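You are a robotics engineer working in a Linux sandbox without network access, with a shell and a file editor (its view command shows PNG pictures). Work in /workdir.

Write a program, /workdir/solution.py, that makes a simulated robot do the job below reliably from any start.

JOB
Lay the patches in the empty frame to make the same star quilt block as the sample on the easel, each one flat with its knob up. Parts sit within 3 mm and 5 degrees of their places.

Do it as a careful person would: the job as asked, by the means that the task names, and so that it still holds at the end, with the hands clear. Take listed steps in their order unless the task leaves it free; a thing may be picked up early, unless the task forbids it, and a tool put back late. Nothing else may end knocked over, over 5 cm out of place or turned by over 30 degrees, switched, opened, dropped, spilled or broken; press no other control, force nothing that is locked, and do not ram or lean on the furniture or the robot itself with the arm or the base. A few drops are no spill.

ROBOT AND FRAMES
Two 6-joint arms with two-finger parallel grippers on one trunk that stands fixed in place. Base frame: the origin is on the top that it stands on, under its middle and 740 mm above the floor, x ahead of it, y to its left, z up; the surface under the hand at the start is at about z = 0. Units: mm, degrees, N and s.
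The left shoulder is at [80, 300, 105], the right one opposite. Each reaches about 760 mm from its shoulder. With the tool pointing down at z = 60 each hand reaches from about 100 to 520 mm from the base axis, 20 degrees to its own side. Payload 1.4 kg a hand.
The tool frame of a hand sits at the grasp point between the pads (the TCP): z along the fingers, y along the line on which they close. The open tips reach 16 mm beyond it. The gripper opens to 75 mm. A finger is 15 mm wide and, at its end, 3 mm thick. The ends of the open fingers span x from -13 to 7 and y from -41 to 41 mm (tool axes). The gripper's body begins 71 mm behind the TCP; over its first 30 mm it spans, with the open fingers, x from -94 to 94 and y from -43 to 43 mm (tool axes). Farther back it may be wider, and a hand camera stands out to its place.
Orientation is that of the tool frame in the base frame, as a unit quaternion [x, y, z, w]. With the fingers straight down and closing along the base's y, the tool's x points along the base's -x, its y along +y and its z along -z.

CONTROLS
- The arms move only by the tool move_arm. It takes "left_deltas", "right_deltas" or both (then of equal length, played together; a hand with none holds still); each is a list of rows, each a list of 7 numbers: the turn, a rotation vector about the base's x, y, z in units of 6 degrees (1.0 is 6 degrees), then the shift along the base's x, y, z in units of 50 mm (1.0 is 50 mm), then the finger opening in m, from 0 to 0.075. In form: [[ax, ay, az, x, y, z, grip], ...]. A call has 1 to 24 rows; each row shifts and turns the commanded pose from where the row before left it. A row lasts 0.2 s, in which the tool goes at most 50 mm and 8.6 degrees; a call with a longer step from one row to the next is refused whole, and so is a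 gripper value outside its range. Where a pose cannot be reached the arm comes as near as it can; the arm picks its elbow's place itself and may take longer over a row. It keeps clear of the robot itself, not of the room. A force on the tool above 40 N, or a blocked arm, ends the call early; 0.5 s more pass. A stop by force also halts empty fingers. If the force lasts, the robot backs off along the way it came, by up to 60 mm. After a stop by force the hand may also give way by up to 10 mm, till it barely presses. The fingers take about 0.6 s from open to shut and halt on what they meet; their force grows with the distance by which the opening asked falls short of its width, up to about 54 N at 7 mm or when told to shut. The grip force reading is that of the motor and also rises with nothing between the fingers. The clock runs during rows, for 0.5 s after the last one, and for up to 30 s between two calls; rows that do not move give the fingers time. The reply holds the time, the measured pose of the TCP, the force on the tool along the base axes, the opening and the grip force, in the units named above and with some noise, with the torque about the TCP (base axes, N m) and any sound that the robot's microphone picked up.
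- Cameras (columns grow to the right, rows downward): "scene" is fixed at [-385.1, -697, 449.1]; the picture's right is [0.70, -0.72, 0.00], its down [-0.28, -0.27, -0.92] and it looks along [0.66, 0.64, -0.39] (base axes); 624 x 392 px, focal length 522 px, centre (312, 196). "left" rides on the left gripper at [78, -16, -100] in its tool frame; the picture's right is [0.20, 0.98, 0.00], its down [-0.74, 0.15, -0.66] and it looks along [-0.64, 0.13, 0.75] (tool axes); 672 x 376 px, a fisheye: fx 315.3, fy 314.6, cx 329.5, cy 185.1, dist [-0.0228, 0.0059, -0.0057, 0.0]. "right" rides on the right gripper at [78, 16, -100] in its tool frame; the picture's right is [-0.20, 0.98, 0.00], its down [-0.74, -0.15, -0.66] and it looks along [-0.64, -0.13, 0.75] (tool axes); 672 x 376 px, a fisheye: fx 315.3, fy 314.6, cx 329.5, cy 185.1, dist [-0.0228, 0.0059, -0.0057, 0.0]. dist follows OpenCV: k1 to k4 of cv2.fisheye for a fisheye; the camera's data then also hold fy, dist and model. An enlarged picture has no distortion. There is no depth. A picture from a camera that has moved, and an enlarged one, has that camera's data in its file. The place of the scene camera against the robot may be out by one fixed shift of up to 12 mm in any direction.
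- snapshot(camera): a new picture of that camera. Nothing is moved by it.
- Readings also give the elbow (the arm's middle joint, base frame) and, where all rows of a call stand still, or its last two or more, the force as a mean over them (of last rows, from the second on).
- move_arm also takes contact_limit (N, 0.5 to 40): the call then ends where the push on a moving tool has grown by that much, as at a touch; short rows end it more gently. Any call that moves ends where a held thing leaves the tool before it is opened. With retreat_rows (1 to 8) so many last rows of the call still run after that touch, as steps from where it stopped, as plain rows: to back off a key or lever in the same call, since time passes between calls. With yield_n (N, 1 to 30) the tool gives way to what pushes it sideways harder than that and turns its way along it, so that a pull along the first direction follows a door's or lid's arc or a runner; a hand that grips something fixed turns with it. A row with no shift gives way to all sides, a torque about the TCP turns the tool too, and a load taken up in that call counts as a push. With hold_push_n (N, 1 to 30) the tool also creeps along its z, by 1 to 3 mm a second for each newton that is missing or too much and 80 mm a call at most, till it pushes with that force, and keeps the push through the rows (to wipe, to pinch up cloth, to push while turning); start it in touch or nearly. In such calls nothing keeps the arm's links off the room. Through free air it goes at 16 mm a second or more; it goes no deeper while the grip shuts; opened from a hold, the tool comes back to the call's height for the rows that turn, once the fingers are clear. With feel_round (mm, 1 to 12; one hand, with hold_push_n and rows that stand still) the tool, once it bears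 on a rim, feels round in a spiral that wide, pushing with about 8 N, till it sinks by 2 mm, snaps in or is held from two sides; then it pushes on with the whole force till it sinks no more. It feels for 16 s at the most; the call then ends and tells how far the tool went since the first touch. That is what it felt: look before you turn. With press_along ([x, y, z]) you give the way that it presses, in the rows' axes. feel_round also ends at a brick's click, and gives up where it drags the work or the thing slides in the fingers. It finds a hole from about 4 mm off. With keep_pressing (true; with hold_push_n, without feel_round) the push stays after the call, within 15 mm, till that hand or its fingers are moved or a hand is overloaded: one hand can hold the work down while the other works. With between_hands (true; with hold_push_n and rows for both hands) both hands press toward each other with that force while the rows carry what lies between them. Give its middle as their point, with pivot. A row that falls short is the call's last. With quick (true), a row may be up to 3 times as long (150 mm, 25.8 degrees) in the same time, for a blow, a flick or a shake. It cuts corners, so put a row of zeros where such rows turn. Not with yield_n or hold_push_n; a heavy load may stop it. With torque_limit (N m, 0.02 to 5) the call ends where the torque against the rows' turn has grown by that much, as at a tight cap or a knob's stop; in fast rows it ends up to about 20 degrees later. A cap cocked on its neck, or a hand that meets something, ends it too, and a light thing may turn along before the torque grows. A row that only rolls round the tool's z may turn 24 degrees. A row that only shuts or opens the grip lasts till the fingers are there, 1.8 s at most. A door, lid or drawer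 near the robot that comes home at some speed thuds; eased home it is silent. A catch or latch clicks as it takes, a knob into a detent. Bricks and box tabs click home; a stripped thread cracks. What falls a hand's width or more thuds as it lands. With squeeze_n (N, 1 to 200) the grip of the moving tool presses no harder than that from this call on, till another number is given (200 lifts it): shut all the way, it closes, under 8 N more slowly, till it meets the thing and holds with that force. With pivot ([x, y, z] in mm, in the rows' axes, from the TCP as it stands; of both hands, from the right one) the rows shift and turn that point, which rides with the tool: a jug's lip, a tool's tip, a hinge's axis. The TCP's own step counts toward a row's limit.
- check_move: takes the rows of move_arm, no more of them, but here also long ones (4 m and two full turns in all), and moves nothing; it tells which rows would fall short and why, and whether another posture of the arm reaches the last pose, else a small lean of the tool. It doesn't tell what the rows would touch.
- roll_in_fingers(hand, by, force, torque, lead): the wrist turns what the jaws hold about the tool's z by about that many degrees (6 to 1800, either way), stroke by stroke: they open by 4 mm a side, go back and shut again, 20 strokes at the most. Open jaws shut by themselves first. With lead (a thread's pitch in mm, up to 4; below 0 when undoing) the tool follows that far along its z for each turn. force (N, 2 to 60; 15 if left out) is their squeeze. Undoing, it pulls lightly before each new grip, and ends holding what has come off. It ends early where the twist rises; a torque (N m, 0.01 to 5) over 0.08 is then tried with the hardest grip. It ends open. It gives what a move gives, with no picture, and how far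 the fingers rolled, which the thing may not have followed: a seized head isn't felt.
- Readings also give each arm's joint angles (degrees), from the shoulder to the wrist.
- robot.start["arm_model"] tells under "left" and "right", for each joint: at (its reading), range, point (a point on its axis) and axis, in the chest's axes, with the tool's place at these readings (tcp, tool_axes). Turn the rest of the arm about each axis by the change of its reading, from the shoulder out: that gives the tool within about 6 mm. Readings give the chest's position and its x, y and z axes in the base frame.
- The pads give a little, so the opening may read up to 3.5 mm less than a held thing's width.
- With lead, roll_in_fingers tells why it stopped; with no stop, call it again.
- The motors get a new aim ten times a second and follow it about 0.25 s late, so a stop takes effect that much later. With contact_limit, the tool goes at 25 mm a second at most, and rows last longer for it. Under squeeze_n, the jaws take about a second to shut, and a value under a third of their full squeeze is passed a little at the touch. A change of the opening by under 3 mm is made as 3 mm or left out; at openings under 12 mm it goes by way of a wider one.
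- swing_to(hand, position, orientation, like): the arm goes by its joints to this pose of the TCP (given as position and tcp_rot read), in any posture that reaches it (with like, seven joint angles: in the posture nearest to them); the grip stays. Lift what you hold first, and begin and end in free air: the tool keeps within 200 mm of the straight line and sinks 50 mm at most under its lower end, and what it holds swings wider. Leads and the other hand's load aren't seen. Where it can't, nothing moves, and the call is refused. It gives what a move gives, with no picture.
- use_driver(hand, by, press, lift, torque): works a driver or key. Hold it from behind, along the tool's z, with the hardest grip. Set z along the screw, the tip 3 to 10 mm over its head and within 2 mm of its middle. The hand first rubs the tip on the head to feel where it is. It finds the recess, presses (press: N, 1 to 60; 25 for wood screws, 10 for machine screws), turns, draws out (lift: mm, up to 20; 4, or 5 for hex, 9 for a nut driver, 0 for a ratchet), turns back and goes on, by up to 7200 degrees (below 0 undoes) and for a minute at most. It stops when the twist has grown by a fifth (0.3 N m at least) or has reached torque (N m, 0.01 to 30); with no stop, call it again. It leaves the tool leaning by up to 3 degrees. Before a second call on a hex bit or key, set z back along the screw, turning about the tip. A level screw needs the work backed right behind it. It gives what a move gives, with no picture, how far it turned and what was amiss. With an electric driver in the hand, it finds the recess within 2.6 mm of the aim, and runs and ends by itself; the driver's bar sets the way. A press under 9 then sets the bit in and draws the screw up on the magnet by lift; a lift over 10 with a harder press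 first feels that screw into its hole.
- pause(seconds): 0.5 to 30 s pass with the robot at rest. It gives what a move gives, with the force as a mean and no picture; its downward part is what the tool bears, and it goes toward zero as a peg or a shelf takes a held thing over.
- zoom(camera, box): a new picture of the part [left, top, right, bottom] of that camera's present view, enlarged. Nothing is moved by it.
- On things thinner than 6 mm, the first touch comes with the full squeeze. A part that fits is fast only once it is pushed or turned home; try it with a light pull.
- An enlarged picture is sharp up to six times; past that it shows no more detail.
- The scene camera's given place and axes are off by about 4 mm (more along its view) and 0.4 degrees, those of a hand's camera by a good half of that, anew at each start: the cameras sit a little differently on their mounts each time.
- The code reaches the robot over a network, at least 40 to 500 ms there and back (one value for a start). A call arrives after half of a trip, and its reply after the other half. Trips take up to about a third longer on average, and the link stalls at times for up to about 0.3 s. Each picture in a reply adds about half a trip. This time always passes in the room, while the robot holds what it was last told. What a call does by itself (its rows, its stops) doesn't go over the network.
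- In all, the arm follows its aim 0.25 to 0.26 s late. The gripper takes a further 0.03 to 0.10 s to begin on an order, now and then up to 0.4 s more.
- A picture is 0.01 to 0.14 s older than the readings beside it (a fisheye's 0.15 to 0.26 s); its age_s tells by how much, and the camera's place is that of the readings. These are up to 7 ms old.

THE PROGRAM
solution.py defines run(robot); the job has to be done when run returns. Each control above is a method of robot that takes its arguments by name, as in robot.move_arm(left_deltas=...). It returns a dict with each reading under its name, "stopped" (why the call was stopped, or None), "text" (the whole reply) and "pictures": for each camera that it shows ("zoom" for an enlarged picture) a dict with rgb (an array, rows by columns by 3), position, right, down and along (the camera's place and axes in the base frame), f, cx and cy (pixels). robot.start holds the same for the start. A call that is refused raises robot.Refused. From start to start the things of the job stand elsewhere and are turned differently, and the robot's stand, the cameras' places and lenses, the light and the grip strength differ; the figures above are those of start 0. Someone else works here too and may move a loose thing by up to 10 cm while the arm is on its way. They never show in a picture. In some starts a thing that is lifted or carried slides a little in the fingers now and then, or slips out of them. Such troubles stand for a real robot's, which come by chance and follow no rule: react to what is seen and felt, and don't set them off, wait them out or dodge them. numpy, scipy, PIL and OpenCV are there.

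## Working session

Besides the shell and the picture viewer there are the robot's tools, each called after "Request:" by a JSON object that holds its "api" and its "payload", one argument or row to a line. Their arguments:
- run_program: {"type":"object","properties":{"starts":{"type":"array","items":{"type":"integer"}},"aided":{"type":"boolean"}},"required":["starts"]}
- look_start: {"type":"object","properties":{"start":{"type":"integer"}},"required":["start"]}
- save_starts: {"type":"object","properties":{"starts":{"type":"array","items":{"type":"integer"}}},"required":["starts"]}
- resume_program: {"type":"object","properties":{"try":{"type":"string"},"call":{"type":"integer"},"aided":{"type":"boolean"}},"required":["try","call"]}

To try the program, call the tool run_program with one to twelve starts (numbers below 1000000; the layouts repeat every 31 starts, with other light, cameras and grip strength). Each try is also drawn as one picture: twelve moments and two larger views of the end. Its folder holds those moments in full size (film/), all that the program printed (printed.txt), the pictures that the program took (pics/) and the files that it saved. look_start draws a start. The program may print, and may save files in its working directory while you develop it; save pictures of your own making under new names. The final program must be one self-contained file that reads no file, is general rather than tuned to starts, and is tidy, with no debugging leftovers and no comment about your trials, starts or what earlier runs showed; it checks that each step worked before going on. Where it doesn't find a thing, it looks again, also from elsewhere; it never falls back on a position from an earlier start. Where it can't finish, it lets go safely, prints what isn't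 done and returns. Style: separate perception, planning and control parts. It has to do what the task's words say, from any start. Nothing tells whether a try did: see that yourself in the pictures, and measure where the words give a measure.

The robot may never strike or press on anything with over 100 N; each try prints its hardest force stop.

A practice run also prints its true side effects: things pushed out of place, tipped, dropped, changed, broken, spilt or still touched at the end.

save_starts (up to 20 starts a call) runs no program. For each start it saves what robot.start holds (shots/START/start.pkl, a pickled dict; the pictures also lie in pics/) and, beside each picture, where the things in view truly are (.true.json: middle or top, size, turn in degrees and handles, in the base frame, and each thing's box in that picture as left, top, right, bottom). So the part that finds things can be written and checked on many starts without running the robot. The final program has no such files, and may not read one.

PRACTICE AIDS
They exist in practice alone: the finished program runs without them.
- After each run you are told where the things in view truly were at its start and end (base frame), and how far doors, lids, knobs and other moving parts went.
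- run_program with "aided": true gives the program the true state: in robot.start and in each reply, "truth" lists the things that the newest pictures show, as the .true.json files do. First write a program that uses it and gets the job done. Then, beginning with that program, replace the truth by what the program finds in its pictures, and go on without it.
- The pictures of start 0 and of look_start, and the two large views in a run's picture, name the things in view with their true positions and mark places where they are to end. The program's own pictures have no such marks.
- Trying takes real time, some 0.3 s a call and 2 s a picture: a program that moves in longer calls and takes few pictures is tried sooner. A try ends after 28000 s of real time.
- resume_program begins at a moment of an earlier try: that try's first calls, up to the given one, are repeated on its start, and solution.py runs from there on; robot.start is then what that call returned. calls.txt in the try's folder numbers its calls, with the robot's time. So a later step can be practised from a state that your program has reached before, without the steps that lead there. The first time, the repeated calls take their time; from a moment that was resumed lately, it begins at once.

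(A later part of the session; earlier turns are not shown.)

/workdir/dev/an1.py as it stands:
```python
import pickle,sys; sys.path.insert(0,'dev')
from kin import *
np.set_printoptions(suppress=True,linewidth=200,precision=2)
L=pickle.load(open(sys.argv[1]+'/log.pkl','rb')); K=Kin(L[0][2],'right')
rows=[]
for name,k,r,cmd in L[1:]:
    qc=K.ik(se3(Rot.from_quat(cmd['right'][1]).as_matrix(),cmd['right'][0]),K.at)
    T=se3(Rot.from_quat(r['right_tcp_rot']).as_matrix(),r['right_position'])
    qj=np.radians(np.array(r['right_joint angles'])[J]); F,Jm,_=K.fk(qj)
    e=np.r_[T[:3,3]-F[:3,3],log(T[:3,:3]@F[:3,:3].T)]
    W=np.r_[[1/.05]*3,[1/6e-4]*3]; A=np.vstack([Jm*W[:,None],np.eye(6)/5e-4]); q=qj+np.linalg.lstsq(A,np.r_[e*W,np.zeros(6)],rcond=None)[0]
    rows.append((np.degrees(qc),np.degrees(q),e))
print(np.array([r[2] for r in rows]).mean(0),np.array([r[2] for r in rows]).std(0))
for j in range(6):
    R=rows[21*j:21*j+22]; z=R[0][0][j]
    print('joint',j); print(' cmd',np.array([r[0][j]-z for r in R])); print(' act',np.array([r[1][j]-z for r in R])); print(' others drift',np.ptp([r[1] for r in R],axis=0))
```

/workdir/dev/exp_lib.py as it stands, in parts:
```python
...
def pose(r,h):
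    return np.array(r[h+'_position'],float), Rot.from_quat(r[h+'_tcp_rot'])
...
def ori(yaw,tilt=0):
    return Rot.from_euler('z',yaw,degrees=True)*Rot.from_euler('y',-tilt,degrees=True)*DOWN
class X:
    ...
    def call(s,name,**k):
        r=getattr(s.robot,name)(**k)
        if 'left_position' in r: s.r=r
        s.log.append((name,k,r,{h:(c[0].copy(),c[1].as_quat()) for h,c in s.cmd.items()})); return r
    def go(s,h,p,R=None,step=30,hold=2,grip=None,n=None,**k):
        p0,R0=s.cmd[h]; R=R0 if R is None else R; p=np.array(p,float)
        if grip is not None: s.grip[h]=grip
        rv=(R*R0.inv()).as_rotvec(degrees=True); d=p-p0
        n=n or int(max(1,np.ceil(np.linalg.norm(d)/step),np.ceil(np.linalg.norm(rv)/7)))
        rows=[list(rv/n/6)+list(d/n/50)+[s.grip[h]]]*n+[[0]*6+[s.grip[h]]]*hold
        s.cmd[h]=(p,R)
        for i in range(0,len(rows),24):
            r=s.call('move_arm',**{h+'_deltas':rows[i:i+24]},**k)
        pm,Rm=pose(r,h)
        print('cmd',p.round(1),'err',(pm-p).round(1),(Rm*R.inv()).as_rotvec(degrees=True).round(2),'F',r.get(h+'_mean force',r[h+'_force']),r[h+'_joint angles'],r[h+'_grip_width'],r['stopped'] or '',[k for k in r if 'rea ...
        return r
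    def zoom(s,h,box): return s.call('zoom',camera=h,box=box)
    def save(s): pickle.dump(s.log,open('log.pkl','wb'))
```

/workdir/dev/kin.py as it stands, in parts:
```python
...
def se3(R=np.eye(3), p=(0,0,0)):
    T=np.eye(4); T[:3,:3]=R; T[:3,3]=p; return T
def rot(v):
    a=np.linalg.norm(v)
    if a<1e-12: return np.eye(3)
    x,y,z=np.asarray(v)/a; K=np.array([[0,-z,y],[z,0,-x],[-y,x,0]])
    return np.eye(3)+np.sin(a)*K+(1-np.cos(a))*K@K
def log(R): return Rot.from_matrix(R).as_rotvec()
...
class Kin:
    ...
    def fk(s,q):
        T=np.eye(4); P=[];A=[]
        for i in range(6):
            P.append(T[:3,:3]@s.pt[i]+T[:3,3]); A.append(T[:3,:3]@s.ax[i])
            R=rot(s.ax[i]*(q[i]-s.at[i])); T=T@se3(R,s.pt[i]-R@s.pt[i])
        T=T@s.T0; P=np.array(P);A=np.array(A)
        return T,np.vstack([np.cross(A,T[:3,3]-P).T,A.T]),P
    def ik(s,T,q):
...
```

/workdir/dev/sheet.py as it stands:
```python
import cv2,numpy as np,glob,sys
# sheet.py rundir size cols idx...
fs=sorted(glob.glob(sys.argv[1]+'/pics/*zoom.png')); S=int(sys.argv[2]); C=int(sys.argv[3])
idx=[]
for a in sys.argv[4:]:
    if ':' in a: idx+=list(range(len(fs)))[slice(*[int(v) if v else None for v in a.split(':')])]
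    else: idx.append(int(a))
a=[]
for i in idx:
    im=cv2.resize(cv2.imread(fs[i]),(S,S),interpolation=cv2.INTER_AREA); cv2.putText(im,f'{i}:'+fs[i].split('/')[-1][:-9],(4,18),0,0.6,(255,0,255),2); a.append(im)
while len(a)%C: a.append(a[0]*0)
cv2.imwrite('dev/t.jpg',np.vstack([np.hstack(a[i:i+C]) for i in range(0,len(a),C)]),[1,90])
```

```bash
cd /workdir; cat >> dev/an1.py <<'E'
E=np.array([r[1]-r[0] for r in rows]); print(E[:45].T)
E
python3 dev/an1.py runs/007_start14 | tail -18
cat dev/exp_lib.py dev/kin.py > solution.py; cat >> solution.py <<'E'
def run(robot):
    np.set_printoptions(suppress=True,linewidth=200,precision=2)
    x=X(robot); h='right'; K=Kin(robot.start,h); P=np.array([330,-150,70.])
    x.go(h,P,ori(0),grip=0.02)
    T0=se3(ori(0).as_matrix(),P); q0=K.ik(T0,K.at)
    def play(Ts,hold=1):
        rows=[]
        for T in Ts:
            p0,R0=x.cmd[h]; R=Rot.from_matrix(T[:3,:3])
            rows.append(list((R*R0.inv()).as_rotvec(degrees=True)/6)+list((T[:3,3]-p0)/50)+[.02]); x.cmd[h]=(T[:3,3].copy(),R)
        r=x.call('move_arm',right_deltas=rows+[[0]*6+[.02]]*hold); p,R=pose(r,h)
        return np.r_[p-x.cmd[h][0],(R*x.cmd[h][1].inv()).as_rotvec(degrees=True)]
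    sh=lambda *v: se3(np.eye(3),v)@T0
    rng=np.random.default_rng(0)
    def rep(name,f,n=8):
        E=np.array([f() for i in range(n)]); print(name,'mean',E.mean(0),'std',E.std(0)); print(E[:,:3].T)
    up=lambda n:[sh(0,0,12*(1-(i+1)/n)) for i in range(n)]
    rep('fast',lambda:play([sh(0,0,12)]*2+up(1)))
    rep('mid',lambda:play([sh(0,0,12)]*2+up(4)))
    rep('slow',lambda:play([sh(0,0,12)]*2+up(16)))
    rep('diag',lambda:play([sh(-8,8,8)]*2+[sh(-8*s,8*s,8*s) for s in (.75,.5,.25,0)]))
    def dith(a,n,k=1):
        o=[sh(*rng.normal(0,4,3))]*2
        for i in range(n): o+=[K.fk(q0+np.radians(a)*(1-i/n)*(-1)**i*np.array([1,1,-1,1,1,1]))[0]]*k
        return play(o+[T0])
    rep('dither.8',lambda:dith(.8,16))
    rep('dither1.2',lambda:dith(1.2,10))
    rep('dither.8x2',lambda:dith(.8,10,2))
    rep('still',lambda:play([T0]*4))
    rep('pause',lambda:pose(x.call('pause',seconds=3),h)[0]-P,4)
    x.save()
E
```

```text
 act [ 0.22  0.48  0.79  0.78  0.79  1.1   1.11  1.27  1.28  1.26  1.26  1.26  1.27  0.92  0.91  0.85  0.85  0.55  0.56  0.12 -0.12 -0.1 ]
 others drift [0.22 0.08 0.29 0.49 1.4  0.17]
joint 5
 cmd [ 0.   1.2  1.4  1.6  1.8  2.   2.2  2.4  2.2  2.   1.8  1.6  1.4  1.2  1.   0.8  0.6  0.4  0.2 -0.  -0.8 -0. ]
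 act [ 0.05  0.79  1.06  1.33  1.33  1.65  2.04  2.05  2.05  2.05  2.05  1.75  1.67  1.42  1.27  1.08  1.08  0.65  0.3   0.3  -0.64 -0.26]
 others drift [0.11 0.03 0.15 0.04 0.05 2.69]
[[-0.03 -0.16 -0.23 -0.15 -0.2  -0.27 -0.06 -0.15 -0.06  0.02  0.02  0.09  0.1   0.18  0.13  0.12  0.19  0.24  0.31  0.27  0.27  0.09  0.05  0.05  0.11  0.11  0.04  0.03  0.05  0.05  0.05  0.02
   0.02 -0.09 -0.09 -0.09 -0.04 -0.04  0.03  0.16  0.16  0.07  0.15  0.1   0.1 ]
 [ 0.3   0.11  0.11  0.02  0.02  0.02  0.09  0.09  0.06  0.06  0.07  0.07  0.14  0.14  0.13  0.11  0.11  0.09  0.09  0.1   0.07  0.08 -0.33 -0.29 -0.36 -0.43  0.06 -0.01 -0.07 -0.    0.07  0.13
   0.22  0.29  0.27  0.34  0.41  0.48  0.54  0.15  0.19  0.45  0.18  0.04  0.03]
 [-0.15  0.07  0.07  0.1   0.1   0.1   0.33  0.3   0.32  0.32  0.33  0.33  0.03  0.03  0.04 -0.02 -0.02 -0.01 -0.01 -0.01 -0.   -0.01  0.23  0.19  0.21  0.21  0.06  0.05  0.05  0.05  0.05  0.03
  -0.    0.02  0.04  0.04 -0.08 -0.08 -0.12  0.11  0.13  0.04  0.16 -0.02 -0.08]
 [ 0.29 -0.1  -0.1  -0.06 -0.06 -0.06  0.   -0.01 -0.05 -0.05 -0.11 -0.11  0.04  0.03  0.01  0.05  0.05  0.03  0.03  0.02  0.05  0.04 -0.34 -0.06 -0.11 -0.11 -0.06 -0.06 -0.07 -0.07 -0.07  0.1
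   0.13 -0.07 -0.03 -0.03  0.06  0.06  0.13 -0.08 -0.1   0.12  0.12  0.    0.01]
 [-0.33 -0.35 -0.35 -0.34 -0.32 -0.32 -0.09 -0.1  -0.07 -0.07 -0.12 -0.12  0.17  0.17  0.13  0.11  0.11  0.14  0.14  0.14  0.14  0.13  0.12  0.2   0.22  0.22  0.07  0.07  0.07  0.07  0.07  0.06
   0.06  0.03  0.03  0.03  0.04  0.04  0.04  0.28  0.28  0.2   0.19  0.18  0.17]
 [-0.05 -0.12 -0.12 -0.05 -0.05 -0.05 -0.13 -0.08 -0.07 -0.07 -0.05 -0.05 -0.02 -0.06  0.09  0.05  0.05  0.04  0.04  0.26  0.13  0.17  0.15  0.16  0.13  0.13  0.04  0.04  0.05  0.05  0.05  0.03
   0.03 -0.03 -0.03 -0.03  0.01  0.01  0.03  0.04  0.04  0.05  0.15  0.12  0.13]]
```

Request:
{"api": "run_program", "payload": {
  "starts": [14],
  "aided": true
}}

```text
start 14: the program ran to its end; ended at 215 s after 69 calls; force stops 0; side effects: none; picture: runs/008_start14/film.png
truly, at the start (base frame, mm): centre patch middle [538.0, -59.0, 11.0], turned -170.0 degrees; blue point patch middle [320.0, -511.0, 11.0], turned 160.0 degrees; blue point patch middle [164.0, -356.0, 11.0], turned -58.0 degrees; green point patch middle [207.0, -633.0, 11.0], turned 154.0 degrees; green point patch middle [381.0, -392.0, 11.0], turned 167.0 degrees; large triangle patch middle [319.0, 244.0, 11.0], turned 92.0 degrees; large triangle patch middle [221.0, -492.0, 11.0], turned -27.0 degrees; large triangle patch middle [493.0, -529.0, 11.0], turned 175.0 degrees; large triangle patch middle [468.0, -324.0, 11.0], turned -73.0 degrees; corner patch middle [288.0, -352.0, 11.0], turned -79.0 degrees; corner patch middle [291.0, -3.0, 11.0], turned 138.0 degrees; corner patch middle [388.0, 55.0, 11.0], turned -165.0 degrees; corner patch middle [553.0, -458.0, 11.0], turned 16.0 degrees; thread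 spool middle [460.0, 330.0, 25.0], turned -90.0 degrees; ribbon reel middle [290.0, 350.0, 14.0], turned -90.0 degrees; empty frame middle [310.0, -200.0, 7.0], turned -90.0 degrees
truly, at the end (base frame, mm): centre patch middle [538.0, -59.0, 11.0], turned -170.0 degrees; blue point patch middle [320.0, -511.0, 11.0], turned 160.0 degrees; blue point patch middle [145.0, -227.0, 11.0], turned 64.0 degrees; blue point patch middle [164.0, -356.0, 11.0], turned -58.0 degrees; green point patch middle [207.0, -633.0, 11.0], turned 154.0 degrees; green point patch middle [381.0, -392.0, 11.0], turned 167.0 degrees; large triangle patch middle [319.0, 244.0, 11.0], turned 92.0 degrees; large triangle patch middle [221.0, -492.0, 11.0], turned -27.0 degrees; large triangle patch middle [493.0, -529.0, 11.0], turned 175.0 degrees; large triangle patch middle [468.0, -324.0, 11.0], turned -73.0 degrees; corner patch middle [288.0, -352.0, 11.0], turned -79.0 degrees; corner patch middle [291.0, -3.0, 11.0], turned 138.0 degrees; corner patch middle [388.0, 55.0, 11.0], turned -165.0 degrees; corner patch middle [553.0, -458.0, 11.0], turned 16.0 degrees; empty frame middle [310.0, -200.0, 7.0], turned -90.0 degrees; thread spool middle [460.0, 330.0, 25.0], turned -90.0 degrees
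cmd [ 330. -150.   70.] err [-1.1  0.2 -0.2] [ 0.23  0.23 -0.11] F [4.16, 2.0, 0.68] [25.5, 17.5, 0.0, 97.0, 65.5, 89.7, 25.5] 20.5  []
fast mean [-0.22  0.59  1.65  0.44 -0.32 -0.1 ] std [0.16 0.25 0.37 0.04 0.08 0.04]
[[-0.4 -0.5  0.  -0.2 -0.2  0.  -0.3 -0.2]
 [ 0.4  0.4  0.9  0.9  0.8  0.7  0.3  0.3]
 [ 1.4  1.3  2.3  2.   1.9  1.5  1.7  1.1]]
mid mean [-0.19  0.32  1.34  0.42 -0.26 -0.13] std [0.24 0.19 0.29 0.06 0.08 0.04]
[[-0.2 -0.4  0.   0.2  0.  -0.5 -0.1 -0.5]
 [ 0.5  0.   0.4  0.6  0.5  0.2  0.2  0.2]
 [ 1.3  0.7  1.5  1.5  1.7  1.1  1.4  1.5]]
slow mean [-0.05  0.38 -1.99  0.39 -0.26 -0.11] std [0.15 0.1  2.12 0.06 0.08 0.  ]
[[-0.1 -0.1  0.2 -0.1  0.2 -0.1 -0.2 -0.2]
 [ 0.5  0.2  0.3  0.4  0.5  0.4  0.4  0.3]
 [ 1.4 -0.1 -0.4 -1.6 -2.1 -3.5 -4.6 -5. ]]
diag mean [-0.41  0.98 -4.72  0.44 -0.33 -0.11] std [0.32 0.28 0.28 0.04 0.09 0.  ]
[[-0.8 -0.4  0.1 -0.3 -0.1 -0.6 -0.3 -0.9]
 [ 0.9  1.1  0.8  1.5  1.1  0.5  1.1  0.8]
 [-4.2 -4.8 -5.1 -4.7 -4.7 -4.5 -4.7 -5.1]]
dither.8 mean [ 0.19 -0.3  -6.96 -0.09 -0.06 -0.01] std [0.38 0.27 0.23 0.1  0.11 0.07]
[[ 0.1 -0.1  0.6 -0.3  0.7  0.2  0.6 -0.3]
 [-0.1 -0.4  0.  -0.3  0.  -0.4 -0.3 -0.9]
 [-6.5 -7.3 -6.9 -7.  -6.8 -6.9 -7.2 -7.1]]
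dither1.2 mean [-0.11 -0.31 -6.11 -0.17 -0.01  0.06] std [0.23 0.3  0.52 0.15 0.11 0.08]
[[ 0.1 -0.4  0.   0.1 -0.5 -0.3  0.   0.1]
 [ 0.  -0.3 -0.2 -0.5  0.   0.  -0.8 -0.7]
 [-7.  -6.8 -6.4 -5.8 -6.  -5.5 -5.7 -5.7]]
dither.8x2 mean [-0.33  0.11 -5.14 -0.32 -0.04  0.13] std [0.36 0.16 0.62 0.05 0.08 0.12]
[[-0.2 -0.1  0.  -0.6  0.3 -0.7 -0.8 -0.5]
 [-0.2  0.1  0.2  0.3  0.2  0.2  0.2 -0.1]
 [-4.7 -5.2 -4.4 -6.  -4.9 -4.8 -4.8 -6.3]]
still mean [-0.6  -0.19 -6.3  -0.34  0.    0.11] std [0.05 0.03 0.   0.   0.   0.  ]
[[-0.5 -0.6 -0.6 -0.6 -0.6 -0.6 -0.6 -0.7]
 [-0.1 -0.2 -0.2 -0.2 -0.2 -0.2 -0.2 -0.2]
 [-6.3 -6.3 -6.3 -6.3 -6.3 -6.3 -6.3 -6.3]]
pause mean [-0.72 -0.2  -6.25] std [0.04 0.   0.05]
[[-0.7 -0.7 -0.7 -0.8]
 [-0.2 -0.2 -0.2 -0.2]
 [-6.3 -6.3 -6.2 -6.2]]
```

```bash
cd /workdir; cat $(ls -d runs/*|tail -1)/printed.txt
```

```text
cmd [ 330. -150.   70.] err [-1.1  0.2 -0.2] [ 0.23  0.23 -0.11] F [4.16, 2.0, 0.68] [25.5, 17.5, 0.0, 97.0, 65.5, 89.7, 25.5] 20.5  []
fast mean [-0.22  0.59  1.65  0.44 -0.32 -0.1 ] std [0.16 0.25 0.37 0.04 0.08 0.04]
[[-0.4 -0.5  0.  -0.2 -0.2  0.  -0.3 -0.2]
 [ 0.4  0.4  0.9  0.9  0.8  0.7  0.3  0.3]
 [ 1.4  1.3  2.3  2.   1.9  1.5  1.7  1.1]]
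mid mean [-0.19  0.32  1.34  0.42 -0.26 -0.13] std [0.24 0.19 0.29 0.06 0.08 0.04]
[[-0.2 -0.4  0.   0.2  0.  -0.5 -0.1 -0.5]
 [ 0.5  0.   0.4  0.6  0.5  0.2  0.2  0.2]
 [ 1.3  0.7  1.5  1.5  1.7  1.1  1.4  1.5]]
slow mean [-0.05  0.38 -1.99  0.39 -0.26 -0.11] std [0.15 0.1  2.12 0.06 0.08 0.  ]
[[-0.1 -0.1  0.2 -0.1  0.2 -0.1 -0.2 -0.2]
 [ 0.5  0.2  0.3  0.4  0.5  0.4  0.4  0.3]
 [ 1.4 -0.1 -0.4 -1.6 -2.1 -3.5 -4.6 -5. ]]
diag mean [-0.41  0.98 -4.72  0.44 -0.33 -0.11] std [0.32 0.28 0.28 0.04 0.09 0.  ]
[[-0.8 -0.4  0.1 -0.3 -0.1 -0.6 -0.3 -0.9]
 [ 0.9  1.1  0.8  1.5  1.1  0.5  1.1  0.8]
 [-4.2 -4.8 -5.1 -4.7 -4.7 -4.5 -4.7 -5.1]]
dither.8 mean [ 0.19 -0.3  -6.96 -0.09 -0.06 -0.01] std [0.38 0.27 0.23 0.1  0.11 0.07]
[[ 0.1 -0.1  0.6 -0.3  0.7  0.2  0.6 -0.3]
 [-0.1 -0.4  0.  -0.3  0.  -0.4 -0.3 -0.9]
 [-6.5 -7.3 -6.9 -7.  -6.8 -6.9 -7.2 -7.1]]
dither1.2 mean [-0.11 -0.31 -6.11 -0.17 -0.01  0.06] std [0.23 0.3  0.52 0.15 0.11 0.08]
[[ 0.1 -0.4  0.   0.1 -0.5 -0.3  0.   0.1]
 [ 0.  -0.3 -0.2 -0.5  0.   0.  -0.8 -0.7]
 [-7.  -6.8 -6.4 -5.8 -6.  -5.5 -5.7 -5.7]]
dither.8x2 mean [-0.33  0.11 -5.14 -0.32 -0.04  0.13] std [0.36 0.16 0.62 0.05 0.08 0.12]
[[-0.2 -0.1  0.  -0.6  0.3 -0.7 -0.8 -0.5]
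 [-0.2  0.1  0.2  0.3  0.2  0.2  0.2 -0.1]
 [-4.7 -5.2 -4.4 -6.  -4.9 -4.8 -4.8 -6.3]]
still mean [-0.6  -0.19 -6.3  -0.34  0.    0.11] std [0.05 0.03 0.   0.   0.   0.  ]
[[-0.5 -0.6 -0.6 -0.6 -0.6 -0.6 -0.6 -0.7]
 [-0.1 -0.2 -0.2 -0.2 -0.2 -0.2 -0.2 -0.2]
 [-6.3 -6.3 -6.3 -6.3 -6.3 -6.3 -6.3 -6.3]]
pause mean [-0.72 -0.2  -6.25] std [0.04 0.   0.05]
[[-0.7 -0.7 -0.7 -0.8]
 [-0.2 -0.2 -0.2 -0.2]
 [-6.3 -6.3 -6.2 -6.2]]
```

```bash
cd /workdir; cat > dev/an2.py <<'E'
import pickle,sys; sys.path.insert(0,'dev')
from kin import *
from scipy.optimize import least_squares
np.set_printoptions(suppress=True,linewidth=200,precision=2)
D=pickle.load(open('dev/err14.pkl','rb')); K=Kin(pickle.load(open('shots/14/start.pkl','rb')),'right')
sel=[0,13,26]+list(range(42,len(D)))
def res(x,show=False):
    out=[]
    for i in sel:
        last,R0,t0,R,t=D[i]; q=np.radians(np.array(last['right_joint angles'])[J])
        F=K.fk(q)[0]; G=K.fk(q+np.radians(x[:6]))[0]
        M=G@np.linalg.inv(F)@se3(R0,t0)@se3(rot(np.radians(x[6:9])),x[9:12])
        e=np.r_[t-M[:3,3],np.degrees(log(R@M[:3,:3].T))]
        if show: print(i,e)
        out.append(e/[.5,.5,.5,.15,.15,.15])
    return np.r_[np.concatenate(out),x[:6]/3,x[6:9]/.3,x[9:12]/2]
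r=least_squares(res,np.zeros(12),loss='soft_l1'); print(r.x); res(r.x,True)
E
python3 dev/an2.py
```

```text
[ 0.24  1.88 -1.17  1.29  1.77 -3.17  0.27 -0.01 -0.05  0.17  1.21 -1.57]
0 [ 0.11  0.25  0.27 -0.01  0.09  0.02]
13 [ 0.41 -0.18  0.05  0.04  0.05 -0.07]
26 [-0.08  0.92  0.08 -0.02 -0.01  0.14]
42 [ 0.29  0.07  0.02 -0.03 -0.04 -0.07]
43 [ 1.17 -0.99 -0.1   0.08 -0.02 -0.14]
44 [ 0.56 -0.46 -0.56 -0.11 -0.06 -0.05]
45 [-0.15 -0.11 -1.19 -0.28 -0.02 -0.11]
46 [-0.    0.71  0.03  0.01 -0.02  0.21]
47 [-3.6  -1.57 -2.8  -0.02 -0.66  0.03]
48 [-0.73  1.98  2.85  0.06 -0.09  0.2 ]
49 [ 0.96 -1.21  0.83 -0.36  0.03  0.01]
50 [-0.08  2.26 -0.28  0.4   0.03  0.08]
51 [ 0.03  0.45  0.24 -0.05  0.09 -0.03]
52 [ 1.06  0.06  0.71 -0.07 -0.03 -0.04]
53 [ 0.44  1.9   1.76 -0.16 -0.32  0.17]
54 [ 0.53 -1.44 -1.58  0.11  0.21  0.06]
55 [-0.89 -2.34 -4.03  0.26 -0.02 -0.1 ]
```

```bash
cd /workdir; python3 - <<'E'
s=open('dev/exp_lib.py').read()
s=s.replace("rows=[list(rv/n/6)+list(d/n/50)+[s.grip[h]]]*n+[[0]*6+[s.grip[h]]]*hold\n        s.cmd[h]=(p,R)",
"""rows=[]; R1=R0
        for i in range(1,n+1):
            pi=s.cmd[h][0]+d*i/n; Ri=Rot.from_rotvec(rv*i/n,degrees=True)*R0
            dp=np.round(pi-p0,1); dr=np.round((Ri*R1.inv()).as_rotvec(degrees=True),1); p0=p0+dp; R1=Rot.from_rotvec(dr,degrees=True)*R1
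            rows.append(list(dr/6)+list(dp/50)+[s.grip[h]])
        rows+=[[0]*6+[s.grip[h]]]*hold
        s.cmd[h]=(p0,R1)""")
open('dev/exp_lib.py','w').write(s)
E
cat dev/exp_lib.py dev/kin.py > solution.py; cat >> solution.py <<'E'
def run(robot):
    np.set_printoptions(suppress=True,linewidth=200,precision=2)
    x=X(robot); h='right'; K=Kin(robot.start,h); dq=np.radians([0.24,1.88,-1.17,1.29,1.77,-3.17])
    def go(p,yaw=0,tilt=0,**k):
        q=K.ik(se3(ori(yaw,tilt).as_matrix(),p),K.at); T=K.fk(q-dq)[0]
        return x.go(h,T[:3,3],Rot.from_matrix(T[:3,:3]),**k)
    W=[120,0,540,376]; M=[190,0,470,260]; N=[230,20,430,220]
    for p,yaw,t in [([330,-200,140],0,0),([330,-200,130],0,-15),([310,-170,130],90,0),([310,-230,130],-90,0),([330,-180,140],45,0),([330,-220,140],-45,0),([380,-200,110],0,-10)]:
        go(p,yaw,t,grip=0.075); x.zoom(h,[150,-60,510,300] if 0 else [150,0,510,260])
    go([400,-200,200],0,20); x.zoom(h,W); x.zoom(h,[220,110,440,330])
    go([470,-200,220],0,35); x.zoom(h,W); x.zoom(h,[190,50,470,330])
    def pick(xy,yaw):
        go([*xy,70],yaw,grip=0.03); go([*xy,42],yaw); x.zoom(h,N)
        go([*xy,27],yaw,step=5); x.zoom(h,N)
        go([*xy,27],yaw,grip=0,hold=6,squeeze_n=25); x.zoom(h,N)
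        go([*xy,70],yaw,step=15); x.zoom(h,N)
    def put(xy,yaw,d):
        a=np.array(xy)-d
        go([*a,70],yaw); go([*a,46],yaw); x.zoom(h,M)
        for z in (40,37,35,33,31,29): go([*a,z],yaw,step=3)
        x.zoom(h,M)
        go([*a,33],yaw,step=3)
        for s in (.5,1,1.3,1.6,2): go([*(a+s*np.array(d)),33],yaw,step=2)
        x.zoom(h,M)
        go([*xy,33],yaw,step=2); go([*xy,33],yaw,grip=.022,hold=3); x.zoom(h,M)
        go([*xy,70],yaw); x.zoom(h,M)
    pick([288,-352],11); put([310+68,-200-68],0,[5,-5])
    pick([221,-492],-27); put([310+75,-200],0,[8,0])
    go([330,-200,100]); x.zoom(h,W)
    for d in ([0,0,.04/6,0,0,0],[0,0,.14/6,0,0,0],[0,0,0,0,0,.04/50],[0,0,0,0,0,.14/50],[0,0,0,0,0,.06/50]):
        for i in range(2): r=x.call('move_arm',right_deltas=[d+[.02]]*24)
        print(d,r['right_position'],r['right_joint angles'])
    x.save()
E
```

```text
(no output)
```

Request:
{"api": "run_program", "payload": {
  "starts": [14],
  "aided": true
}}

```text
start 14: the program ran to its end; ended at 159 s after 95 calls; force stops 0; side effects: none; picture: runs/009_start14/film.png
truly, at the start (base frame, mm): centre patch middle [538.0, -59.0, 11.0], turned -170.0 degrees; blue point patch middle [320.0, -511.0, 11.0], turned 160.0 degrees; blue point patch middle [164.0, -356.0, 11.0], turned -58.0 degrees; green point patch middle [207.0, -633.0, 11.0], turned 154.0 degrees; green point patch middle [381.0, -392.0, 11.0], turned 167.0 degrees; large triangle patch middle [319.0, 244.0, 11.0], turned 92.0 degrees; large triangle patch middle [221.0, -492.0, 11.0], turned -27.0 degrees; large triangle patch middle [493.0, -529.0, 11.0], turned 175.0 degrees; large triangle patch middle [468.0, -324.0, 11.0], turned -73.0 degrees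; corner patch middle [288.0, -352.0, 11.0], turned -79.0 degrees; corner patch middle [291.0, -3.0, 11.0], turned 138.0 degrees; corner patch middle [388.0, 55.0, 11.0], turned -165.0 degrees; corner patch middle [553.0, -458.0, 11.0], turned 16.0 degrees; thread spool middle [460.0, 330.0, 25.0], turned -90.0 degrees; ribbon reel middle [290.0, 350.0, 14.0], turned -90.0 degrees; empty frame middle [310.0, -200.0, 7.0], turned -90.0 degrees
truly, at the end (base frame, mm): centre patch middle [538.0, -59.0, 11.0], turned -170.0 degrees; blue point patch middle [320.0, -511.0, 11.0], turned 160.0 degrees; blue point patch middle [145.0, -227.0, 11.0], turned 64.0 degrees; blue point patch middle [164.0, -356.0, 11.0], turned -58.0 degrees; green point patch middle [207.0, -633.0, 11.0], turned 154.0 degrees; green point patch middle [239.0, 87.0, 11.0], turned -56.0 degrees; green point patch middle [381.0, -392.0, 11.0], turned 167.0 degrees; large triangle patch middle [319.0, 244.0, 11.0], turned 92.0 degrees; large triangle patch middle [223.0, -488.0, 11.0], turned -27.0 degrees; large triangle patch middle [493.0, -529.0, 11.0], turned 175.0 degrees; large triangle patch middle [468.0, -324.0, 11.0], turned -73.0 degrees; corner patch middle [376.0, -265.0, 19.0], turned -91.0 degrees; corner patch middle [291.0, -3.0, 11.0], turned 138.0 degrees; corner patch middle [388.0, 55.0, 11.0], turned -165.0 degrees; corner patch middle [553.0, -458.0, 11.0], turned 16.0 degrees; empty frame middle [310.0, -200.0, 7.0], turned -90.0 degrees
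 [15.7, 19.3, 0.0, 99.6, 55.1, 89.2, 19.2] 0.0  []
cmd [ 377.4 -193.6   40.8] err [-0.3  0.3  3.5] [ 0.24 -4.11 -0.14] F [0.02, -0.05, 1.03] [15.7, 19.3, 0.0, 99.9, 54.8, 89.2, 19.2] 0.0  []
cmd [ 377.5 -193.6   38.8] err [0.4 0.8 3.5] [ 0.24 -4.23 -0.03] F [0.04, -0.06, 1.56] [15.7, 19.5, 0.0, 100.0, 54.4, 89.2, 19.2] 0.0  []
cmd [ 377.5 -193.6   36.8] err [0.2 0.5 3.6] [ 0.24 -4.23 -0.14] F [-0.29, -0.07, 1.14] [15.7, 19.6, 0.0, 100.4, 54.0, 89.2, 19.2] 0.0  []
cmd [ 377.5 -193.6   34.8] err [-0.4  0.6  2.6] [ 0.24 -4.11 -0.14] F [-0.6, -0.11, 1.3] [15.8, 19.7, 0.0, 100.9, 53.5, 89.2, 19.2] 0.0  []
cmd [ 377.5 -193.6   38.8] err [-2.  -0.1 -0.1] [ 0.03 -3.65 -0.14] F [-1.25, -0.44, -0.92] [15.7, 19.7, 0.0, 100.7, 54.1, 89.2, 19.2] 0.0  []
cmd [ 381.5 -193.6   38.9] err [-1.2  0.7  2.1] [ 0.13 -4.1  -0.14] F [-4.53, -1.05, -0.92] [15.6, 20.2, 0.0, 99.4, 54.5, 89.2, 19.2] 0.0  []
cmd [ 385.5 -193.6   39. ] err [-1.1  1.3  1.4] [ 0.14 -4.1  -0.14] F [-3.89, -1.0, -0.2] [15.5, 21.0, 0.0, 98.3, 54.7, 89.2, 19.1] 0.0  []
cmd [ 388.  -193.6   39.1] err [-1.3  1.7  1.6] [ 0.14 -4.09 -0.14] F [-2.4, -0.47, -0.48] [15.5, 21.5, 0.0, 97.6, 54.9, 89.2, 19.0] 0.0  []
cmd [ 390.4 -193.6   39.1] err [-1.5  1.9  1.6] [ 0.14 -4.09 -0.14] F [-4.08, -0.19, -0.3] [15.5, 22.0, 0.0, 97.0, 55.1, 89.2, 19.0] 0.0  []
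cmd [ 393.6 -193.6   39.2] err [-1.3  1.4  1.7] [ 0.14 -4.09 -0.14] F [-2.76, -0.4, -0.27] [15.3, 22.6, 0.0, 96.0, 55.4, 89.2, 18.8] 0.0  []
cmd [ 385.5 -193.6   39. ] err [-0.4  0.5 -0.3] [ 0.03 -3.64 -0.02] F [3.09, 0.69, 0.24] [15.4, 21.7, 0.0, 97.9, 54.9, 89.2, 18.8] 0.0  []
cmd [ 385.5 -193.6   39. ] err [-0.5  0.6 -0.3] [-0.2  -3.64  0.09] F [1.8, 0.13, 0.18] [15.5, 21.7, 0.0, 97.9, 54.9, 89.4, 18.8] 22.0  []
cmd [ 385.  -193.7   75.9] err [-1.7 -0.3 -0.7] [-0.19 -3.52  0.09] F [-1.43, -0.97, -1.95] [15.5, 19.7, 0.0, 92.1, 62.8, 89.4, 18.8] 22.0  []
cmd [ 329.1 -193.8  104.2] err [0.9 0.5 0.4] [-0.04 -3.97 -0.03] F [2.87, 0.27, 1.31] [18.1, 7.6, 0.0, 100.5, 66.1, 89.5, 21.4] 22.0  []
[0, 0, 0.006666666666666667, 0, 0, 0] [329.0, -194.2, 105.7] [18.1, 7.5, 0.0, 100.3, 66.5, 89.4, 20.1]
[0, 0, 0.023333333333333334, 0, 0, 0] [328.0, -194.5, 105.1] [18.8, 7.6, 0.0, 100.3, 66.4, 88.9, 14.0]
[0, 0, 0, 0, 0, 0.0008] [328.2, -194.3, 105.2] [18.8, 7.6, 0.0, 100.3, 66.4, 88.9, 14.0]
[0, 0, 0, 0, 0, 0.0028000000000000004] [328.7, -194.2, 109.4] [18.8, 7.7, 0.0, 99.2, 67.4, 88.9, 13.9]
[0, 0, 0, 0, 0, 0.0012] [328.4, -194.2, 113.5] [18.8, 7.7, 0.0, 98.3, 68.5, 88.9, 13.8]
```

```bash
cd /workdir; cut -c1-140 $(ls -d runs/*|tail -1)/printed.txt; python3 dev/sheet.py $(ls -d runs/*|tail -1) 450 4 8 10:29
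```

```text
cmd [ 328.6 -193.9  144.2] err [ 0.3 -0.2  0. ] [-0.14  0.28  0.06] F [3.18, 0.83, 1.12] [17.4, 11.2, 0.0, 87.8, 79.4, 88.3, 20.7] 74.9  []
cmd [ 329.1 -193.8  134.3] err [-1.3  0.1  2.1] [-0.07 -4.18  0.01] F [-4.1, -1.5, -1.4] [16.1, 20.0, 0.0, 80.7, 87.6, 85.3, 19.1] 74.9  ['r
cmd [ 305.  -166.9  132.3] err [-0.3 -0.6  0.6] [ 3.63 -0.27 -0.26] F [2.87, 1.3, 1.75] [32.8, 3.0, 0.0, 98.9, 74.0, 85.2, -53.4] 74.9  []
cmd [ 311.9 -226.1  134.1] err [0.5 0.1 0.8] [-4.05  0.    0.32] F [2.01, 0.33, 0.6] [8.4, -5.7, 0.0, 107.5, 76.8, 92.4, 101.4] 74.9  []
cmd [ 326.3 -174.9  143.5] err [-0.5 -1.3  1. ] [ 2.38 -3.04 -0.26] F [-1.8, -1.48, -1.69] [25.8, 8.7, 0.0, 90.0, 75.5, 87.3, -15.5] 74.9  [
cmd [ 330.9 -214.5  144.6] err [-0.3  1.1  0.3] [-2.7  -2.8   0.24] F [2.3, 0.77, 1.08] [11.0, 3.3, 0.0, 96.3, 76.2, 91.5, 59.0] 74.9  []
cmd [ 379.9 -193.8  115.7] err [-0.6 -1.   1.9] [-0.29 -3.95 -0.24] F [-5.1, -1.78, -1.98] [14.4, 27.3, 0.0, 73.3, 83.2, 86.9, 17.9] 74.9  [
cmd [ 397.9 -194.4  206.2] err [-0.1 -0.5 -0.5] [ 0.12 -3.48 -0.15] F [2.89, 0.72, 2.47] [17.3, 6.7, 0.0, 79.8, 69.0, 95.0, 19.5] 74.9  []
cmd [ 467.6 -194.8  228.3] err [-1.2  0.2  1.6] [ 0.18 -4.17 -0.07] F [-0.84, 0.46, -0.27] [16.2, 8.0, 0.0, 78.5, 53.6, 98.4, 16.2] 74.9  []
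cmd [ 288.7 -345.6   71.6] err [-0.1  1.1  2. ] [ 0.73 -4.03 -0.19] F [-0.52, 0.23, 0.67] [-10.1, -3.6, 0.0, 119.1, 58.7, 86.8, -17.4] 30.0 
cmd [ 289.  -345.6   43.7] err [-0.   0.6  2.1] [ 0.71 -3.8  -0.19] F [0.61, 0.46, 0.7] [-10.2, -1.8, 0.0, 123.9, 52.2, 86.8, -17.5] 30.0  [
cmd [ 289.2 -345.6   28.9] err [0.9 0.4 3.2] [ 0.62 -4.15 -0.08] F [-0.17, -0.26, 1.23] [-10.1, -0.7, 0.0, 126.2, 48.6, 86.8, -17.6] 30.0  [
cmd [ 289.2 -345.6   28.9] err [-0.8  0.4  1.1] [ 0.83 -3.91 -0.07] F [-0.83, 0.23, 0.07] [-10.2, -0.7, 0.0, 126.6, 48.4, 86.7, -17.7] 11.8 
cmd [ 288.7 -345.6   71.6] err [-1.8  0.4 -0.5] [ 0.92 -3.56  0.05] F [-0.04, 0.07, -1.66] [-10.3, -3.4, 0.0, 119.5, 58.5, 86.7, -17.8] 11.8
cmd [ 373.4 -256.7   74.8] err [-0.8 -0.5  1.1] [-0.07 -4.21 -0.02] F [-4.27, -1.2, -1.66] [5.9, 14.1, 0.0, 99.3, 60.5, 88.7, 9.2] 11.8  []
cmd [ 373.8 -256.7   50.9] err [-0.5 -0.3  2.7] [ 0.05 -4.1  -0.02] F [0.27, -0.29, 1.05] [5.8, 15.2, 0.0, 102.9, 55.7, 88.7, 9.2] 11.8  []
cmd [ 373.9 -256.7   45. ] err [-0.4 -0.1  2.9] [ 0.04 -4.21 -0.02] F [-0.26, -0.07, 1.07] [5.9, 15.5, 0.0, 103.9, 54.3, 88.7, 9.2] 11.8  []
cmd [ 373.9 -256.7   42. ] err [-0.   0.4  3.2] [ 0.04 -4.21 -0.02] F [-0.12, -0.06, 0.89] [5.9, 15.8, 0.0, 104.2, 53.8, 88.7, 9.3] 11.8  []
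cmd [ 373.9 -256.7   40. ] err [-0.9  0.3  2.3] [ 0.05 -4.1  -0.02] F [-0.87, -0.37, 0.35] [5.9, 15.8, 0.0, 104.9, 53.2, 88.7, 9.3] 11.8  []
cmd [ 374.  -256.6   38. ] err [-0.2  0.2  3.1] [ 0.04 -4.32 -0.02] F [-0.36, -0.29, 1.63] [6.0, 15.9, 0.0, 105.0, 52.8, 88.7, 9.3] 11.8  []
cmd [ 374.  -256.6   36. ] err [0.3 0.4 2.7] [ 0.04 -4.21 -0.02] F [-0.07, -0.07, 0.79] [6.0, 16.3, 0.0, 105.1, 52.4, 88.7, 9.3] 11.8  []
cmd [ 374.  -256.6   34. ] err [0.3 0.2 4.2] [ 0.04 -4.21 -0.02] F [0.47, -0.51, 2.23] [5.9, 16.3, 0.0, 105.2, 52.3, 88.7, 9.3] 11.8  []
cmd [ 374.  -256.6   38. ] err [-1.3 -0.2  0.6] [-0.06 -3.86 -0.02] F [-0.73, -0.07, -1.38] [5.9, 16.3, 0.0, 105.2, 52.7, 88.7, 9.2] 11.8  [
cmd [ 376.5 -259.2   38.1] err [-0.9  1.3  2. ] [ 0.05 -4.2   0.09] F [-2.49, -0.18, -0.43] [5.7, 16.4, 0.0, 104.6, 52.8, 88.7, 9.0] 11.8  [
cmd [ 379.1 -261.7   38.1] err [-1.7  1.1  1.4] [-0.04 -4.06 -0.02] F [-3.67, 0.28, -0.4] [5.2, 16.9, 0.0, 104.1, 52.9, 88.7, 8.6] 11.8  []
cmd [ 380.6 -263.2   38.2] err [-1.1  0.3  1.6] [-0.04 -4.17 -0.02] F [-2.91, 0.46, -0.7] [4.9, 17.2, 0.0, 103.6, 53.0, 88.7, 8.3] 11.8  []
cmd [ 382.1 -264.7   38.2] err [-1.6  1.5  0.8] [-0.13 -3.81 -0.02] F [-2.17, 0.89, -0.05] [4.8, 17.6, 0.0, 103.3, 53.3, 88.7, 8.1] 11.8  []
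cmd [ 384.1 -266.7   38.2] err [-3.6  0.9  0.9] [-0.12 -3.58  0.1 ] F [-3.22, 0.36, -0.77] [4.4, 17.9, 0.0, 102.9, 53.6, 88.7, 7.7] 11.8  []
cmd [ 379.1 -261.7   38.1] err [-0.6 -1.1  0.6] [-0.14 -3.6   0.1 ] F [3.51, -0.13, 0.17] [4.9, 17.5, 0.0, 103.6, 53.3, 88.7, 8.2] 11.8  []
cmd [ 379.1 -261.7   38.1] err [-0.6 -0.8  0.5] [-0.03 -3.72 -0.01] F [2.37, -0.2, 0.18] [4.9, 17.5, 0.0, 103.7, 53.2, 88.6, 8.2] 21.7  []
cmd [ 378.5 -261.7   75. ] err [-1.7 -0.6 -0.7] [-0.03 -3.72 -0.01] F [-0.46, -0.71, -1.86] [4.9, 15.3, 0.0, 98.1, 61.0, 88.6, 8.2] 21.7  []
cmd [ 225.5 -487.4   72.1] err [-0.9  0.8  1.5] [-1.91 -3.53  0.04] F [-2.1, 2.77, -1.42] [-47.7, -0.1, 0.0, 115.7, 58.7, 86.9, -17.2] 29.6 
cmd [ 225.7 -487.6   44.3] err [-0.2 -0.4  2.1] [-2.05 -3.61  0.04] F [-0.21, 0.3, 1.32] [-47.7, 1.7, 0.0, 120.3, 52.1, 86.9, -17.3] 29.6  [
cmd [ 225.8 -487.8   29.4] err [-0.4 -0.5  9.5] [-2.05 -3.61  0.04] F [0.47, 0.05, 6.3] [-47.8, 2.3, 0.0, 121.5, 50.3, 86.9, -17.3] 29.6  []
cmd [ 225.8 -487.8   29.4] err [-1.8 -4.5  9.7] [-3.38 -3.25  0.23] F [-0.59, 0.4, 5.43] [-47.8, 2.0, 0.0, 121.7, 49.7, 88.1, -17.6] 0.0  []
cmd [ 225.5 -487.4   72.1] err [-2.4 -0.7 -0.3] [-2.09 -2.88  0.04] F [-0.53, -0.06, -1.16] [-47.7, 0.4, 0.0, 115.6, 58.6, 87.4, -17.3] 0.0 
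cmd [ 376.9 -193.7   75.6] err [-1.2  0.1  2.1] [ 0.24 -4.12 -0.03] F [-4.14, -1.67, -1.34] [15.7, 17.5, 0.0, 94.5, 62.0, 89.2, 19.2] 0.0  [
cmd [ 377.3 -193.6   51.7] err [-1.   0.1  2.7] [ 0.13 -4.   -0.14] F [1.82, 0.31, 1.44] [15.7, 18.7, 0.0, 98.3, 57.0, 89.2, 19.2] 0.0  []
cmd [ 377.4 -193.6   45.7] err [-0.2  0.2  3.3] [ 0.24 -4.23 -0.14] F [-0.27, -0.12, 1.12] [15.7, 18.9, 0.0, 99.2, 55.8, 89.2, 19.2] 0.0  []
cmd [ 377.4 -193.6   42.8] err [-0.1  0.5  2.6] [ 0.24 -4.11 -0.14] F [0.86, -0.06, 1.26] [15.7, 19.3, 0.0, 99.6, 55.1, 89.2, 19.2] 0.0  []
cmd [ 377.4 -193.6   40.8] err [-0.3  0.3  3.5] [ 0.24 -4.11 -0.14] F [0.02, -0.05, 1.03] [15.7, 19.3, 0.0, 99.9, 54.8, 89.2, 19.2] 0.0  []
cmd [ 377.5 -193.6   38.8] err [0.4 0.8 3.5] [ 0.24 -4.23 -0.03] F [0.04, -0.06, 1.56] [15.7, 19.5, 0.0, 100.0, 54.4, 89.2, 19.2] 0.0  []
cmd [ 377.5 -193.6   36.8] err [0.2 0.5 3.6] [ 0.24 -4.23 -0.14] F [-0.29, -0.07, 1.14] [15.7, 19.6, 0.0, 100.4, 54.0, 89.2, 19.2] 0.0  []
cmd [ 377.5 -193.6   34.8] err [-0.4  0.6  2.6] [ 0.24 -4.11 -0.14] F [-0.6, -0.11, 1.3] [15.8, 19.7, 0.0, 100.9, 53.5, 89.2, 19.2] 0.0  []
cmd [ 377.5 -193.6   38.8] err [-2.  -0.1 -0.1] [ 0.03 -3.65 -0.14] F [-1.25, -0.44, -0.92] [15.7, 19.7, 0.0, 100.7, 54.1, 89.2, 19.2] 0.0  
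cmd [ 381.5 -193.6   38.9] err [-1.2  0.7  2.1] [ 0.13 -4.1  -0.14] F [-4.53, -1.05, -0.92] [15.6, 20.2, 0.0, 99.4, 54.5, 89.2, 19.2] 0.0  [
cmd [ 385.5 -193.6   39. ] err [-1.1  1.3  1.4] [ 0.14 -4.1  -0.14] F [-3.89, -1.0, -0.2] [15.5, 21.0, 0.0, 98.3, 54.7, 89.2, 19.1] 0.0  []
cmd [ 388.  -193.6   39.1] err [-1.3  1.7  1.6] [ 0.14 -4.09 -0.14] F [-2.4, -0.47, -0.48] [15.5, 21.5, 0.0, 97.6, 54.9, 89.2, 19.0] 0.0  []
cmd [ 390.4 -193.6   39.1] err [-1.5  1.9  1.6] [ 0.14 -4.09 -0.14] F [-4.08, -0.19, -0.3] [15.5, 22.0, 0.0, 97.0, 55.1, 89.2, 19.0] 0.0  []
cmd [ 393.6 -193.6   39.2] err [-1.3  1.4  1.7] [ 0.14 -4.09 -0.14] F [-2.76, -0.4, -0.27] [15.3, 22.6, 0.0, 96.0, 55.4, 89.2, 18.8] 0.0  []
cmd [ 385.5 -193.6   39. ] err [-0.4  0.5 -0.3] [ 0.03 -3.64 -0.02] F [3.09, 0.69, 0.24] [15.4, 21.7, 0.0, 97.9, 54.9, 89.2, 18.8] 0.0  []
cmd [ 385.5 -193.6   39. ] err [-0.5  0.6 -0.3] [-0.2  -3.64  0.09] F [1.8, 0.13, 0.18] [15.5, 21.7, 0.0, 97.9, 54.9, 89.4, 18.8] 22.0  []
cmd [ 385.  -193.7   75.9] err [-1.7 -0.3 -0.7] [-0.19 -3.52  0.09] F [-1.43, -0.97, -1.95] [15.5, 19.7, 0.0, 92.1, 62.8, 89.4, 18.8] 22.0  
cmd [ 329.1 -193.8  104.2] err [0.9 0.5 0.4] [-0.04 -3.97 -0.03] F [2.87, 0.27, 1.31] [18.1, 7.6, 0.0, 100.5, 66.1, 89.5, 21.4] 22.0  []
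[0, 0, 0.006666666666666667, 0, 0, 0] [329.0, -194.2, 105.7] [18.1, 7.5, 0.0, 100.3, 66.5, 89.4, 20.1]
[0, 0, 0.023333333333333334, 0, 0, 0] [328.0, -194.5, 105.1] [18.8, 7.6, 0.0, 100.3, 66.4, 88.9, 14.0]
[0, 0, 0, 0, 0, 0.0008] [328.2, -194.3, 105.2] [18.8, 7.6, 0.0, 100.3, 66.4, 88.9, 14.0]
[0, 0, 0, 0, 0, 0.0028000000000000004] [328.7, -194.2, 109.4] [18.8, 7.7, 0.0, 99.2, 67.4, 88.9, 13.9]
[0, 0, 0, 0, 0, 0.0012] [328.4, -194.2, 113.5] [18.8, 7.7, 0.0, 98.3, 68.5, 88.9, 13.8]
```

View /workdir/dev/t.jpg

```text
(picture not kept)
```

```bash
cd /workdir; python3 - <<'E'
import pickle,cv2,numpy as np
ims=[]
for i in range(1,31):
    s=pickle.load(open(f'shots/{i}/start.pkl','rb'))
    im=s['pictures']['right' if i%3 else 'left']['rgb'][:,:,::-1].copy()
    im=cv2.resize(im[:300,30:640],(366,180),interpolation=cv2.INTER_AREA); cv2.putText(im,str(i),(5,20),0,0.6,(0,0,255),2); ims.append(im)
cv2.imwrite('dev/t.jpg',np.vstack([np.hstack(ims[i:i+5]) for i in range(0,30,5)]),[1,90])
E
```

```text
(no output)
```

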